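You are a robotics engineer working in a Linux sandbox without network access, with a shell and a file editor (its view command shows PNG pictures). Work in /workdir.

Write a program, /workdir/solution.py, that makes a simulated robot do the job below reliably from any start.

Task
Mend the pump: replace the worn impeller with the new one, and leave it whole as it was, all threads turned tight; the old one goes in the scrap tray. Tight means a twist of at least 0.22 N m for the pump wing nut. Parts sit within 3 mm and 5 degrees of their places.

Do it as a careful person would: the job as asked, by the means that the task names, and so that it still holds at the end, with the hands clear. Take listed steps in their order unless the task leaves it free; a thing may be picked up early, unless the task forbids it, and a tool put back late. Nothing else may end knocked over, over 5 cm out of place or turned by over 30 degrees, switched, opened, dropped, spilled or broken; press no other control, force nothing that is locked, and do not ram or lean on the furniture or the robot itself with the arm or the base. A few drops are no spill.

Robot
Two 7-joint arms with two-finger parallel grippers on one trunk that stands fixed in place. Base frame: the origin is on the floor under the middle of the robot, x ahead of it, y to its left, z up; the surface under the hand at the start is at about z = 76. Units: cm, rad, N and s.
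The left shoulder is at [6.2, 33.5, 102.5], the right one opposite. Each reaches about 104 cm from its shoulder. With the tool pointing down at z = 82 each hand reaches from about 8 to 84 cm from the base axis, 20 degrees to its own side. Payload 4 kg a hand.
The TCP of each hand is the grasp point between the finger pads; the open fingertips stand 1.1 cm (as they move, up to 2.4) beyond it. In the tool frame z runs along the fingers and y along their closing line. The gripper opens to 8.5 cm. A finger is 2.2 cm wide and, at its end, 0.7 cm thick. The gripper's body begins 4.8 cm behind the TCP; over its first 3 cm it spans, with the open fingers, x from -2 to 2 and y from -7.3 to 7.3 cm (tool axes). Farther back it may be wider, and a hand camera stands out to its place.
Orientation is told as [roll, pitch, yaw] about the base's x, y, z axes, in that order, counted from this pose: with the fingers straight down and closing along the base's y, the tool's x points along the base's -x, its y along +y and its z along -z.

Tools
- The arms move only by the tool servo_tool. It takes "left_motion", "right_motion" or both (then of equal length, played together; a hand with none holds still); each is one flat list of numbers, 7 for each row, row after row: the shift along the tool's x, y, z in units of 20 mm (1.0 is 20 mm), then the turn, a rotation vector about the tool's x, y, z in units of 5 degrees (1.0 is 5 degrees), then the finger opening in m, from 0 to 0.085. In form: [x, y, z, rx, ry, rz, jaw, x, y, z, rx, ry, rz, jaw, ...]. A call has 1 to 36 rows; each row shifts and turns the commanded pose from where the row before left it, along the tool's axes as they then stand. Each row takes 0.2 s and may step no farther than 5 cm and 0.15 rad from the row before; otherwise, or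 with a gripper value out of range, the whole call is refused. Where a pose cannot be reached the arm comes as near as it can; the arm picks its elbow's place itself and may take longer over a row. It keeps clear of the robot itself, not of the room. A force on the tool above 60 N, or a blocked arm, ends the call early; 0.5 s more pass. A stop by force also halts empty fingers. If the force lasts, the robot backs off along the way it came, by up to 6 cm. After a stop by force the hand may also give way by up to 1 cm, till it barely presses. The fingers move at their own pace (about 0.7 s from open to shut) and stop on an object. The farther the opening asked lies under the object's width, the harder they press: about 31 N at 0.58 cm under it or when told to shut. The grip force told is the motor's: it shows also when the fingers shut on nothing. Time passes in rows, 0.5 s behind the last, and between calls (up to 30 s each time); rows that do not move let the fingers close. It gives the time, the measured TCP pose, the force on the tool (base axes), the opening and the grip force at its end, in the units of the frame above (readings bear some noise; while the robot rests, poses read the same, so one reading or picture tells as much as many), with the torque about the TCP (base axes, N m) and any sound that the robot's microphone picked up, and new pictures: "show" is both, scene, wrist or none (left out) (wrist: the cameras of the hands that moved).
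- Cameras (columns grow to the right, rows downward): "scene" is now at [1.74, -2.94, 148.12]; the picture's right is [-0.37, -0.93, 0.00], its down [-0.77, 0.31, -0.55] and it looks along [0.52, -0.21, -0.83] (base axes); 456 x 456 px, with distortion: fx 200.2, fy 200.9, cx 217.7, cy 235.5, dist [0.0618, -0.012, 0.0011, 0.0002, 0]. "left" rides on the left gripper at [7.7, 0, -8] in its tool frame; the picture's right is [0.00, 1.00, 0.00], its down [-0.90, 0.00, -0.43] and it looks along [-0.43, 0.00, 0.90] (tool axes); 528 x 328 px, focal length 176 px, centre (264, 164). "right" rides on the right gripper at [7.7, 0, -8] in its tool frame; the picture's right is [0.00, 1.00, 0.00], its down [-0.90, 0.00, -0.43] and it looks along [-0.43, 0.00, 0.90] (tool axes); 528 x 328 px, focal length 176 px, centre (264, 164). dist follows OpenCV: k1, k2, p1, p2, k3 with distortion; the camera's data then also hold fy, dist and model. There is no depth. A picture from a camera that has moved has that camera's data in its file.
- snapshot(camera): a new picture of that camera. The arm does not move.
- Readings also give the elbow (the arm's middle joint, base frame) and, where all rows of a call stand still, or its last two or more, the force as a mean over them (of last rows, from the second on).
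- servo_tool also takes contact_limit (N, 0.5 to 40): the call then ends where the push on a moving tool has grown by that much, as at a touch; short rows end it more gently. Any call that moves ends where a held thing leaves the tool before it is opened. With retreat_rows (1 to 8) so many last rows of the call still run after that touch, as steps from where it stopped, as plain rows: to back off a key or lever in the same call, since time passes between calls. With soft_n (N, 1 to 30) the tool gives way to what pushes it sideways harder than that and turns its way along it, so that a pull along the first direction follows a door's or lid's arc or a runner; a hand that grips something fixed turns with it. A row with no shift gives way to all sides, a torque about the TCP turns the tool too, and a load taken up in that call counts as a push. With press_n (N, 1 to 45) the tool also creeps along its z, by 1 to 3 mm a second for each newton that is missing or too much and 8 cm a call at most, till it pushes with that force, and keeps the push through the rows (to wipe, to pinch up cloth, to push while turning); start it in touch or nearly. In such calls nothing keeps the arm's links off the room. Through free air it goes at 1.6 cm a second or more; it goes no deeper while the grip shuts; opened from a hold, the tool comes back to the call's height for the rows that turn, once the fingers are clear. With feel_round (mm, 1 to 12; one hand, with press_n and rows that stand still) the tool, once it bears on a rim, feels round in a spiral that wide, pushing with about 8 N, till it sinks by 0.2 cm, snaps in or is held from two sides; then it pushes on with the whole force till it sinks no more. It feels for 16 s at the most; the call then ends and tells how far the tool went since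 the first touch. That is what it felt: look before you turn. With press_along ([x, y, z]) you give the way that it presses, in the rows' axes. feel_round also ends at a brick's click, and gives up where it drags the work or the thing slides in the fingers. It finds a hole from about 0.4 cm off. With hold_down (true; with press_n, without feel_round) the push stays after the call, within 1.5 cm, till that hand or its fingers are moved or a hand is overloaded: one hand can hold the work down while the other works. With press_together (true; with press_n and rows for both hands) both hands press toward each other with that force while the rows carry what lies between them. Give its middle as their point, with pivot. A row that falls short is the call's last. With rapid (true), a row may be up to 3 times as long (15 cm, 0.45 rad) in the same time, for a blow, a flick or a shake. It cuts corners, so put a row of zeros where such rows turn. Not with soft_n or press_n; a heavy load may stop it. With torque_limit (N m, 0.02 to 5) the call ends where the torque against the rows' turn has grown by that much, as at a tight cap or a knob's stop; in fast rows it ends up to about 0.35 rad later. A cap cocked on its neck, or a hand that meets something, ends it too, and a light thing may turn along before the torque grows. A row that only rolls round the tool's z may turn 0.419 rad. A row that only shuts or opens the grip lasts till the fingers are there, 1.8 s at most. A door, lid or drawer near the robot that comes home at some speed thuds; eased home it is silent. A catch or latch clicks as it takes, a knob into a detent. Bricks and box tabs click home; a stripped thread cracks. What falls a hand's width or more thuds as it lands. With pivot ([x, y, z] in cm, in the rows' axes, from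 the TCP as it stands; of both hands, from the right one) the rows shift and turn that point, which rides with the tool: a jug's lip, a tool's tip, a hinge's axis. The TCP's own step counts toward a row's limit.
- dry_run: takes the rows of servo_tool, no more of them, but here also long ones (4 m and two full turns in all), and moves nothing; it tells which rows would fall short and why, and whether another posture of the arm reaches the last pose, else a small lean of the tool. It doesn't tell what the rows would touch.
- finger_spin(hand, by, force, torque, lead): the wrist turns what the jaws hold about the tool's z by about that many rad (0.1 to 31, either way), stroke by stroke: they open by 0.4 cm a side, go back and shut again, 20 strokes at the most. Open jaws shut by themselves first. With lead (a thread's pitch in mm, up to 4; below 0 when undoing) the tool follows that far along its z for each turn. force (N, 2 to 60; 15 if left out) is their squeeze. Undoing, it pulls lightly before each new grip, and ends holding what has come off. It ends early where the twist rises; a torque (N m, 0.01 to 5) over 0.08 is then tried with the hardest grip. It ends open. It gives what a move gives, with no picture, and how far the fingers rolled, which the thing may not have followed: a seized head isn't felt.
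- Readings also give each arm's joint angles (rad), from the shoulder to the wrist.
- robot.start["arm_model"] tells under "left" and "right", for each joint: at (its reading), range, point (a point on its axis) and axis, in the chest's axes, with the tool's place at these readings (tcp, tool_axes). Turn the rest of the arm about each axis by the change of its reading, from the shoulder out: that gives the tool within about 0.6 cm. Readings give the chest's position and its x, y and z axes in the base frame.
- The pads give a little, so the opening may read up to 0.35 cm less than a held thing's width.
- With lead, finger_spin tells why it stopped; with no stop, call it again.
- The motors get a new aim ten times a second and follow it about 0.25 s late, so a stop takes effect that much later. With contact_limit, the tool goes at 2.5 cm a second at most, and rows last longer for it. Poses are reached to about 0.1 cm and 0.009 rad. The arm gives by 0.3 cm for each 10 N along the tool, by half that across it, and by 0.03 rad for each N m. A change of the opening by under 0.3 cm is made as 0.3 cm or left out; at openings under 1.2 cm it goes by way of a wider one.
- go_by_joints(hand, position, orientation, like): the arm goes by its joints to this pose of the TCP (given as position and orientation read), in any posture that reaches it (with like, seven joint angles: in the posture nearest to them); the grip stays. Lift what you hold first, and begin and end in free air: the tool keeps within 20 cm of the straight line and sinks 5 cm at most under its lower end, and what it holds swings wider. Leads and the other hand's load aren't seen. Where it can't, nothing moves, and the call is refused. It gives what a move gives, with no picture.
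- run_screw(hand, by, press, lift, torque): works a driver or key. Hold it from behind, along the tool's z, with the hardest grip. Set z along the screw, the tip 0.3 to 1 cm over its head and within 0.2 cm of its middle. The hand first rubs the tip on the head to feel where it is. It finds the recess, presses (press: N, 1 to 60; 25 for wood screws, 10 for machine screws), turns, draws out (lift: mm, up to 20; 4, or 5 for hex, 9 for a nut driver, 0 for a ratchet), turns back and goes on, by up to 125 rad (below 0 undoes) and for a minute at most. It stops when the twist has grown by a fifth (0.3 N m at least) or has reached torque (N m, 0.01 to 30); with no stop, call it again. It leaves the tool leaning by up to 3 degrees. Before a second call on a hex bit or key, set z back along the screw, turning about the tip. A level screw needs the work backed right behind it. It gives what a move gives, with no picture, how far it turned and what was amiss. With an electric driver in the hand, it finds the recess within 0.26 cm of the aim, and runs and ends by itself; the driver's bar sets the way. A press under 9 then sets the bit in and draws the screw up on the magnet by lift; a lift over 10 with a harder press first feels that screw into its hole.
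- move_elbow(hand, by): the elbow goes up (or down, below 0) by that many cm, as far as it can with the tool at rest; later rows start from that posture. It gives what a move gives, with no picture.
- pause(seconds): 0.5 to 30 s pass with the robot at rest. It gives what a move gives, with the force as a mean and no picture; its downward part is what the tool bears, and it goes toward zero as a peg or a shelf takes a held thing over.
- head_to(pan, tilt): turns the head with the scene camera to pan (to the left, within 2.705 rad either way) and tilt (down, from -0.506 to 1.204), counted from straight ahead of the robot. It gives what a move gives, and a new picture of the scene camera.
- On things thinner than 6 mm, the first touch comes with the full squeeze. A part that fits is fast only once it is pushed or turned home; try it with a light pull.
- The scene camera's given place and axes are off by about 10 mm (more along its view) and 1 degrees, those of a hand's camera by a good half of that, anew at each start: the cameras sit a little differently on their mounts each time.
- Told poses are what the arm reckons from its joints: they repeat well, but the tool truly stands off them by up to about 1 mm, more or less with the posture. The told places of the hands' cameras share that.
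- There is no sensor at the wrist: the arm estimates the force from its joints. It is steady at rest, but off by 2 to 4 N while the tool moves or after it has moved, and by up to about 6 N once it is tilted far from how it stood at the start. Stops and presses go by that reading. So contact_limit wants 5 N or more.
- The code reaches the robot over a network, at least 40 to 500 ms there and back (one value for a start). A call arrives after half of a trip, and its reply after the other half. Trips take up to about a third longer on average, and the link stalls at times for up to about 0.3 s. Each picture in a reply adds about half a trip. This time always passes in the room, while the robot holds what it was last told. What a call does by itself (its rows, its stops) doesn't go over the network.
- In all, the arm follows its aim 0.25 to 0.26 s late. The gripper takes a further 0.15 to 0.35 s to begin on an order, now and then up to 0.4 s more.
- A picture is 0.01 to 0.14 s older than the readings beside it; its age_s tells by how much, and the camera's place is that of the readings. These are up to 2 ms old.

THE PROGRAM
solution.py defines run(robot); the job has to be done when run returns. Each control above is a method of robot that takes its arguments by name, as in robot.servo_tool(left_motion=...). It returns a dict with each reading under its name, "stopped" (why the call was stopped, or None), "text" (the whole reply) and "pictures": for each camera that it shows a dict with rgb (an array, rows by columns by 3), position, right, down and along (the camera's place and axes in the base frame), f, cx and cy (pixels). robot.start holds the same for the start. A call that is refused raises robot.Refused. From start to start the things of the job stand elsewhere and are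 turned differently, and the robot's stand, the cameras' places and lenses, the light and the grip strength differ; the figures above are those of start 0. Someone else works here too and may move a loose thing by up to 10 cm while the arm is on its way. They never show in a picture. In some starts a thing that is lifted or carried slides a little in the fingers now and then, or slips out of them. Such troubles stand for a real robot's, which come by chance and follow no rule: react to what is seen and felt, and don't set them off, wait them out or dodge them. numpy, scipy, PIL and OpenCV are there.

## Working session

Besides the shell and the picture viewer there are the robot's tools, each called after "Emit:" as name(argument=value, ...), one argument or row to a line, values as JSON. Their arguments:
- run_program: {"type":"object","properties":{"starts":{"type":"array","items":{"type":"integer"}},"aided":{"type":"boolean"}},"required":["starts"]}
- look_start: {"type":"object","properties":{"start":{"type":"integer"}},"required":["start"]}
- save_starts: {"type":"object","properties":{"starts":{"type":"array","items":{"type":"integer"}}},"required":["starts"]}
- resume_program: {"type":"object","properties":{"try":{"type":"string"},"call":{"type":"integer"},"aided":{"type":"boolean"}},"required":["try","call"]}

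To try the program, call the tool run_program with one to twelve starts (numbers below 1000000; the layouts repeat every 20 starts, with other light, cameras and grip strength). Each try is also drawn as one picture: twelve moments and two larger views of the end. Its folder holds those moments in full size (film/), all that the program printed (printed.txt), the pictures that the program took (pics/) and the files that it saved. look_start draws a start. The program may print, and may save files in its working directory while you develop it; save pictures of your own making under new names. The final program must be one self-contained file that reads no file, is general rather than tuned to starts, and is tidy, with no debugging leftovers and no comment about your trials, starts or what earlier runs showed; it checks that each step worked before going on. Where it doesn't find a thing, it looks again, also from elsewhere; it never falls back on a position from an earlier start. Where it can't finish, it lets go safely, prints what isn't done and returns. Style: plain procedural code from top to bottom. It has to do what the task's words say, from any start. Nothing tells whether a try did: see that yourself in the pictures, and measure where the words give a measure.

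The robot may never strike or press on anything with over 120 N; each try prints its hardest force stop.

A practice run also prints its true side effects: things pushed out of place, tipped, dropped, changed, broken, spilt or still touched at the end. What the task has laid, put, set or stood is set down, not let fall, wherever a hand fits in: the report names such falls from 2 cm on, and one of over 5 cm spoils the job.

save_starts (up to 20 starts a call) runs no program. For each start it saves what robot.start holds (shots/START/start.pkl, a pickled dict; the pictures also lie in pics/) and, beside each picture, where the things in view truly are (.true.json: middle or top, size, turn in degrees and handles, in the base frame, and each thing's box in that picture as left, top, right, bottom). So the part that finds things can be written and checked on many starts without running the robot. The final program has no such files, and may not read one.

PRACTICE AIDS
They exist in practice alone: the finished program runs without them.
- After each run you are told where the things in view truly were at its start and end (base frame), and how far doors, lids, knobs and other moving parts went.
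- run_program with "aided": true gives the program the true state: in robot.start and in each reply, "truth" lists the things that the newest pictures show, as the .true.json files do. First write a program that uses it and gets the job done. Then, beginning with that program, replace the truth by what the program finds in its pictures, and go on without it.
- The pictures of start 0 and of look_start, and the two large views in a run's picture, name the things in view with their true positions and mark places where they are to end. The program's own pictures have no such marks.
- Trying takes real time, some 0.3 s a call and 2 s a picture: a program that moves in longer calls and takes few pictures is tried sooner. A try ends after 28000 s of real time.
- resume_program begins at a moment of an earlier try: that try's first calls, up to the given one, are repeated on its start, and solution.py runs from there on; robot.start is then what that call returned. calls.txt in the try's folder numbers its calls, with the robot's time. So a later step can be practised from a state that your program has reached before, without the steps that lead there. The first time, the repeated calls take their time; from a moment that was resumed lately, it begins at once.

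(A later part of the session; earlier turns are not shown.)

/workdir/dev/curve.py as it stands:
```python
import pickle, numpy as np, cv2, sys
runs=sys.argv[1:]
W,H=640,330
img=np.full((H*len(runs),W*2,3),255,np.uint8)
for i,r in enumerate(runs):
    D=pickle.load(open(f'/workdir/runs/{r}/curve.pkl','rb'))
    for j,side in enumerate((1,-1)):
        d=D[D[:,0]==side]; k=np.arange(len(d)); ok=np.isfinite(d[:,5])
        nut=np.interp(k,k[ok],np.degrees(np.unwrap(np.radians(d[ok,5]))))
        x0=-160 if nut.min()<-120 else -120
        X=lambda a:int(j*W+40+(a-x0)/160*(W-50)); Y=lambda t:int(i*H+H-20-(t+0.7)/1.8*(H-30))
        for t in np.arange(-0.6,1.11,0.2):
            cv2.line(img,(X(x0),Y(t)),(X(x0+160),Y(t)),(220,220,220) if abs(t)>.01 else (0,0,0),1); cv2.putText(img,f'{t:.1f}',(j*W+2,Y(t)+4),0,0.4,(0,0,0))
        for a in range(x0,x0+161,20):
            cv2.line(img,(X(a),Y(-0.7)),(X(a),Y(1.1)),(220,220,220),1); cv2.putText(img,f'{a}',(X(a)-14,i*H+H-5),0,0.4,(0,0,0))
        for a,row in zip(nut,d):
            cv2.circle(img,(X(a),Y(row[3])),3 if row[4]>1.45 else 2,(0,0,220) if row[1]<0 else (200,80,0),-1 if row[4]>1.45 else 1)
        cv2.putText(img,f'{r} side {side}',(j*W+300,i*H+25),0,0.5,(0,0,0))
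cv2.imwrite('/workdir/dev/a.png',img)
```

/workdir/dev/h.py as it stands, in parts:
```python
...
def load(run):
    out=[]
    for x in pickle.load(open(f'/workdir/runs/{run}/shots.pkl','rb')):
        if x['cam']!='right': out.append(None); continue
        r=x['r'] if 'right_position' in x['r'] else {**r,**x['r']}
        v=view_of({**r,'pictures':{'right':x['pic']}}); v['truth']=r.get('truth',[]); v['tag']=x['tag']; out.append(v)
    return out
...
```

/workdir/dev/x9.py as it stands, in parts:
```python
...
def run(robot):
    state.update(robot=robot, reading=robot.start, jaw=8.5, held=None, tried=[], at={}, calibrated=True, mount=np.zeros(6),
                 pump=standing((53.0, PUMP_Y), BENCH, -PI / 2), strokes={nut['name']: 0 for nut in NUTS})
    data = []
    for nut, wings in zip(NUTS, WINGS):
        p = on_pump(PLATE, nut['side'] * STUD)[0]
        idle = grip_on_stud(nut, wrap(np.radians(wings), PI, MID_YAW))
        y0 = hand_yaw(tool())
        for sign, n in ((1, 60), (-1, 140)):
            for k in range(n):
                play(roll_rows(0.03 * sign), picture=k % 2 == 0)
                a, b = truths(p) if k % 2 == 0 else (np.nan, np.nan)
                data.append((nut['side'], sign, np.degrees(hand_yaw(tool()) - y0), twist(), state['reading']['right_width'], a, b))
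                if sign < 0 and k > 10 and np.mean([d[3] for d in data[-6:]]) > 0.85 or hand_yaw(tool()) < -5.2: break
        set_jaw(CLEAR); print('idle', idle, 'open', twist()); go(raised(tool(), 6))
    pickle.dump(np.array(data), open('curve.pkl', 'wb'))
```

```bash
cd /workdir
python3 - <<'E'
import numpy as np
for s in (35,34):
    t=np.array([float(l.split()[1]) for l in open(f'/workdir/runs/042_start{s}/calls.txt')])
    print(s,'calls per 100 s:',np.histogram(t,np.arange(0,1501,100))[0])
E
tail -1 runs/042_start35/calls.txt; (cat dev/final_v6.py; sed 's/idle = grip_on_stud/idle = twist(); grip_on_stud/' dev/x9.py; echo "PUMP_Y=-17.5; WINGS=(-64,-56)") > solution.py
```

```text
35 calls per 100 s: [38 41 39 41 53 49 53 35 44 57 70 71 72 70  1]
34 calls per 100 s: [38 45 38 44 55 59 46 37 50 34 21  0  0  0  0]
734 1401.4 s servo_tool
```

Emit:
resume_program(
  try="042_start35",
  call=734,
  aided=true,
)

```text
start 35: the program ran to its end; ended at 1694 s after 298 calls; force stops 0; side effects: none; picture: runs/043_start35/film.png
truly, at the start (base frame, cm): new impeller middle [54.8, -33.7, 77.4], turned 110.0 degrees; strainer cover middle [53.0, -17.5, 90.8], turned -90.0 degrees; pump wing nut middle [53.0, -10.7, 90.9], turned -90.0 degrees; pump wing nut middle [53.0, -24.3, 90.9], turned -90.0 degrees; scrap tray top [72.4, -32.2, 76.4], turned -94.0 degrees; labels drawer middle [75.6, 9.2, 123.9], slid to 0.0 (shut 0.0, open 11.2); spare sump pump middle [54.3, -17.5, 83.4], turned -90.0 degrees; pump leaflet middle [74.1, 7.4, 89.3], turned -89.0 degrees; sunflower drawer middle [75.6, 19.7, 123.9], slid to 0.0 (shut 0.0, open 11.2); seed tin middle [73.3, 10.5, 135.8], turned -87.0 degrees; seed tin middle [73.3, 21.0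, 129.6], turned -88.0 degrees; can press ram middle [78.8, -25.0, 121.1], slid to -0.0 (shut 0.0, open 13.0); dill drawer middle [75.6, 9.2, 136.3], slid to -0.0 (shut 0.0, open 11.2); aster drawer middle [75.6, 19.7, 130.1], slid to -0.0 (shut 0.0, open 11.2); seed tin middle [73.3, 21.0, 135.8], turned -91.0 degrees; seed tin middle [73.3, 31.5, 123.4], turned -91.0 degrees
truly, at the end (base frame, cm): new impeller middle [53.0, -17.5, 88.7], turned 89.0 degrees; strainer cover middle [53.0, -17.6, 90.8], turned -91.0 degrees; pump wing nut middle [53.1, -10.7, 90.9], turned -82.0 degrees; pump wing nut middle [52.9, -24.3, 90.9], turned -75.0 degrees; worn impeller middle [71.5, -32.0, 77.8], turned 59.0 degrees; scrap tray top [72.4, -32.2, 76.4], turned -94.0 degrees; spare sump pump middle [54.3, -17.5, 83.4], turned -91.0 degrees; pump leaflet middle [74.1, 7.4, 89.3], turned -89.0 degrees; scrap tray middle [72.4, -32.2, 77.1], turned -94.0 degrees; can press ram middle [78.8, -25.0, 121.1], slid to -0.0 (shut 0.0, open 13.0); plant label middle [74.2, 9.0, 122.8], turned -92.0 degrees; seed tin middle [73.3, 31.5, 123.4], turned -91.0 degrees; plant label middle [74.2, 12.0, 122.8], turned -87.0 degrees; labels drawer middle [75.6, 9.2, 123.9], slid to 0.0 (shut 0.0, open 11.2); seed tin middle [73.3, 31.5, 129.6], turned -92.0 degrees; marigold drawer middle [75.6, 30.2, 123.9], slid to 0.0 (shut 0.0, open 11.2)
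truly, parts that move: labels drawer slides from 0 (shut) to 112 (open) mm: 0 at the start, 0 to 0 on the way, 0 at the end; sunflower drawer slides from 0 (shut) to 112 (open) mm: 0 at the start, 0 to 0 on the way, 0 at the end; can press ram slides from 0 (shut) to 130 (open) mm: -0 at the start, -0 to -0 on the way, -0 at the end; dill drawer slides from 0 (shut) to 112 (open) mm: -0 at the start, -0 to -0 on the way, -0 at the end; aster drawer slides from 0 (shut) to 112 (open) mm: -0 at the start, -0 to -0 on the way, -0 at the end; marigold drawer slides from 0 (shut) to 112 (open) mm: 0 at the start, 0 to 0 on the way, 0 at the end; onion drawer slides from 0 (shut) to 112 (open) mm: -0 at the start, -0 to -0 on the way, -0 at the end; boot dryer timer dial turns from 0 (shut) to 120 (open) degrees: 0 at the start, 0 to 0 on the way, 0 at the end
idle 0.22 open 0.2
idle 0.13 open 0.03
```

View /workdir/runs/042_start30/film.png

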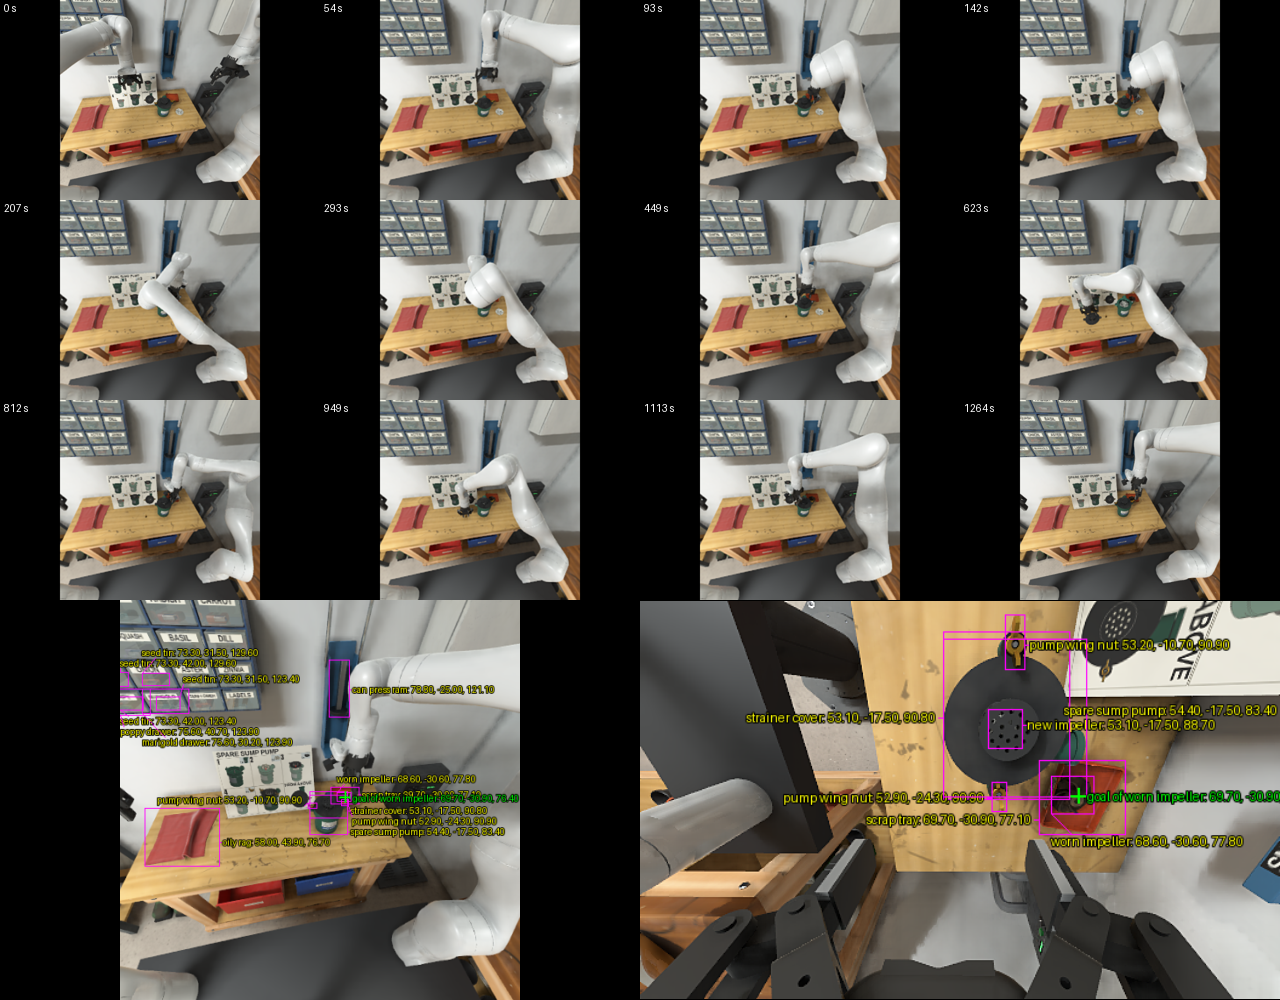

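```bash
cd /workdir; cp dev/final_v6.py solution.py; md5sum solution.py runs/042_start35/solution.py; python3 dev/curve.py 043_start35; python3 - <<'E'
import pickle, numpy as np
D=pickle.load(open('/workdir/runs/043_start35/curve.pkl','rb'))
for side,end in ((1,-64),(-1,-56)):
    d=D[D[:,0]==side]; k=np.arange(len(d)); ok=np.isfinite(d[:,5])
    nut=np.interp(k,k[ok],np.degrees(np.unwrap(np.radians(d[ok,5]))))
    m=d[:,1]<0; a,t=nut[m],d[m,3]
    moving=np.abs(np.gradient(a))>0.9; a,t=a[moving],t[moving]
    best=None
    for seat in np.arange(-60,10,0.5):
        A=np.c_[np.ones(len(a)),np.maximum(0,seat-a)]
        c,res,*_=np.linalg.lstsq(A,t,rcond=None)
        if len(res) and (best is None or res[0]<best[0]): best=(res[0],seat,c)
    _,seat,c=best
    print(f'side {side}: free-running reading {c[0]:.2f}, seat at {seat} deg, slope {c[1]:.4f}/deg; left at {end} deg -> {c[1]*(seat-end):.2f} N m')
E
```

```text
0a48048986705716cde5587d04893565  solution.py
0a48048986705716cde5587d04893565  runs/042_start35/solution.py
side 1: free-running reading 0.13, seat at -20.0 deg, slope 0.0142/deg; left at -64 deg -> 0.62 N m
side -1: free-running reading 0.08, seat at -20.5 deg, slope 0.0124/deg; left at -56 deg -> 0.44 N m
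```

View /workdir/dev/a.png

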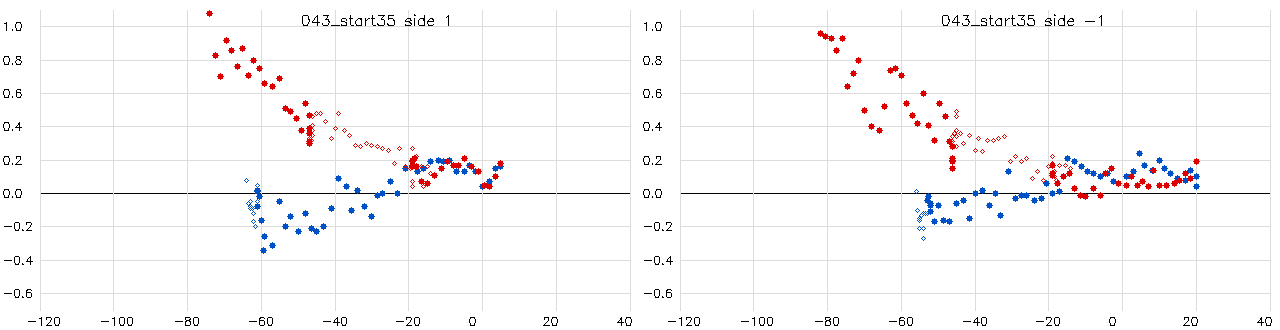

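```bash
cd /workdir; for s in 30 31 32 33 34 35 36 37 38 39; do cmp solution.py runs/042_start$s/solution.py || echo differs $s; done; python3 -m py_compile solution.py && python3 dev/lint.py; grep -nE "open\(|pickle|truth|say\(|note\(|imwrite|imread|\bstart [0-9]|\brun [0-9]" solution.py; grep -n "^import\|^from" solution.py; grep -H "Once more" runs/042_*/printed.txt | cut -c10-
```

```text
unused top: set()
long lines: [] lines 1425
7:from contextlib import suppress
9:import cv2
10:import numpy as np
11:from scipy.ndimage import map_coordinates
12:from scipy.optimize import least_squares
13:from scipy.spatial.transform import Rotation
start30/printed.txt:Once more, put on nut (first wing nut): the fingers do not get round the first wing nut.
start30/printed.txt:Once more, put on nut (second wing nut): stopped in row 14 (right hand): the held thing left the tool.
start30/printed.txt:Once more, put on nut (second wing nut): the second wing nut is not in the fingers.
start33/printed.txt:Once more, take off nut (second wing nut): stopped in row 16 (right hand): the held thing left the tool.
start33/printed.txt:Once more, put on cover: the fingers do not get round the cover.
start33/printed.txt:Once more, put on nut (first wing nut): stopped in row 4 (right hand): the held thing left the tool.
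start38/printed.txt:Once more, put on nut (second wing nut): the fingers do not get round the second wing nut.
```

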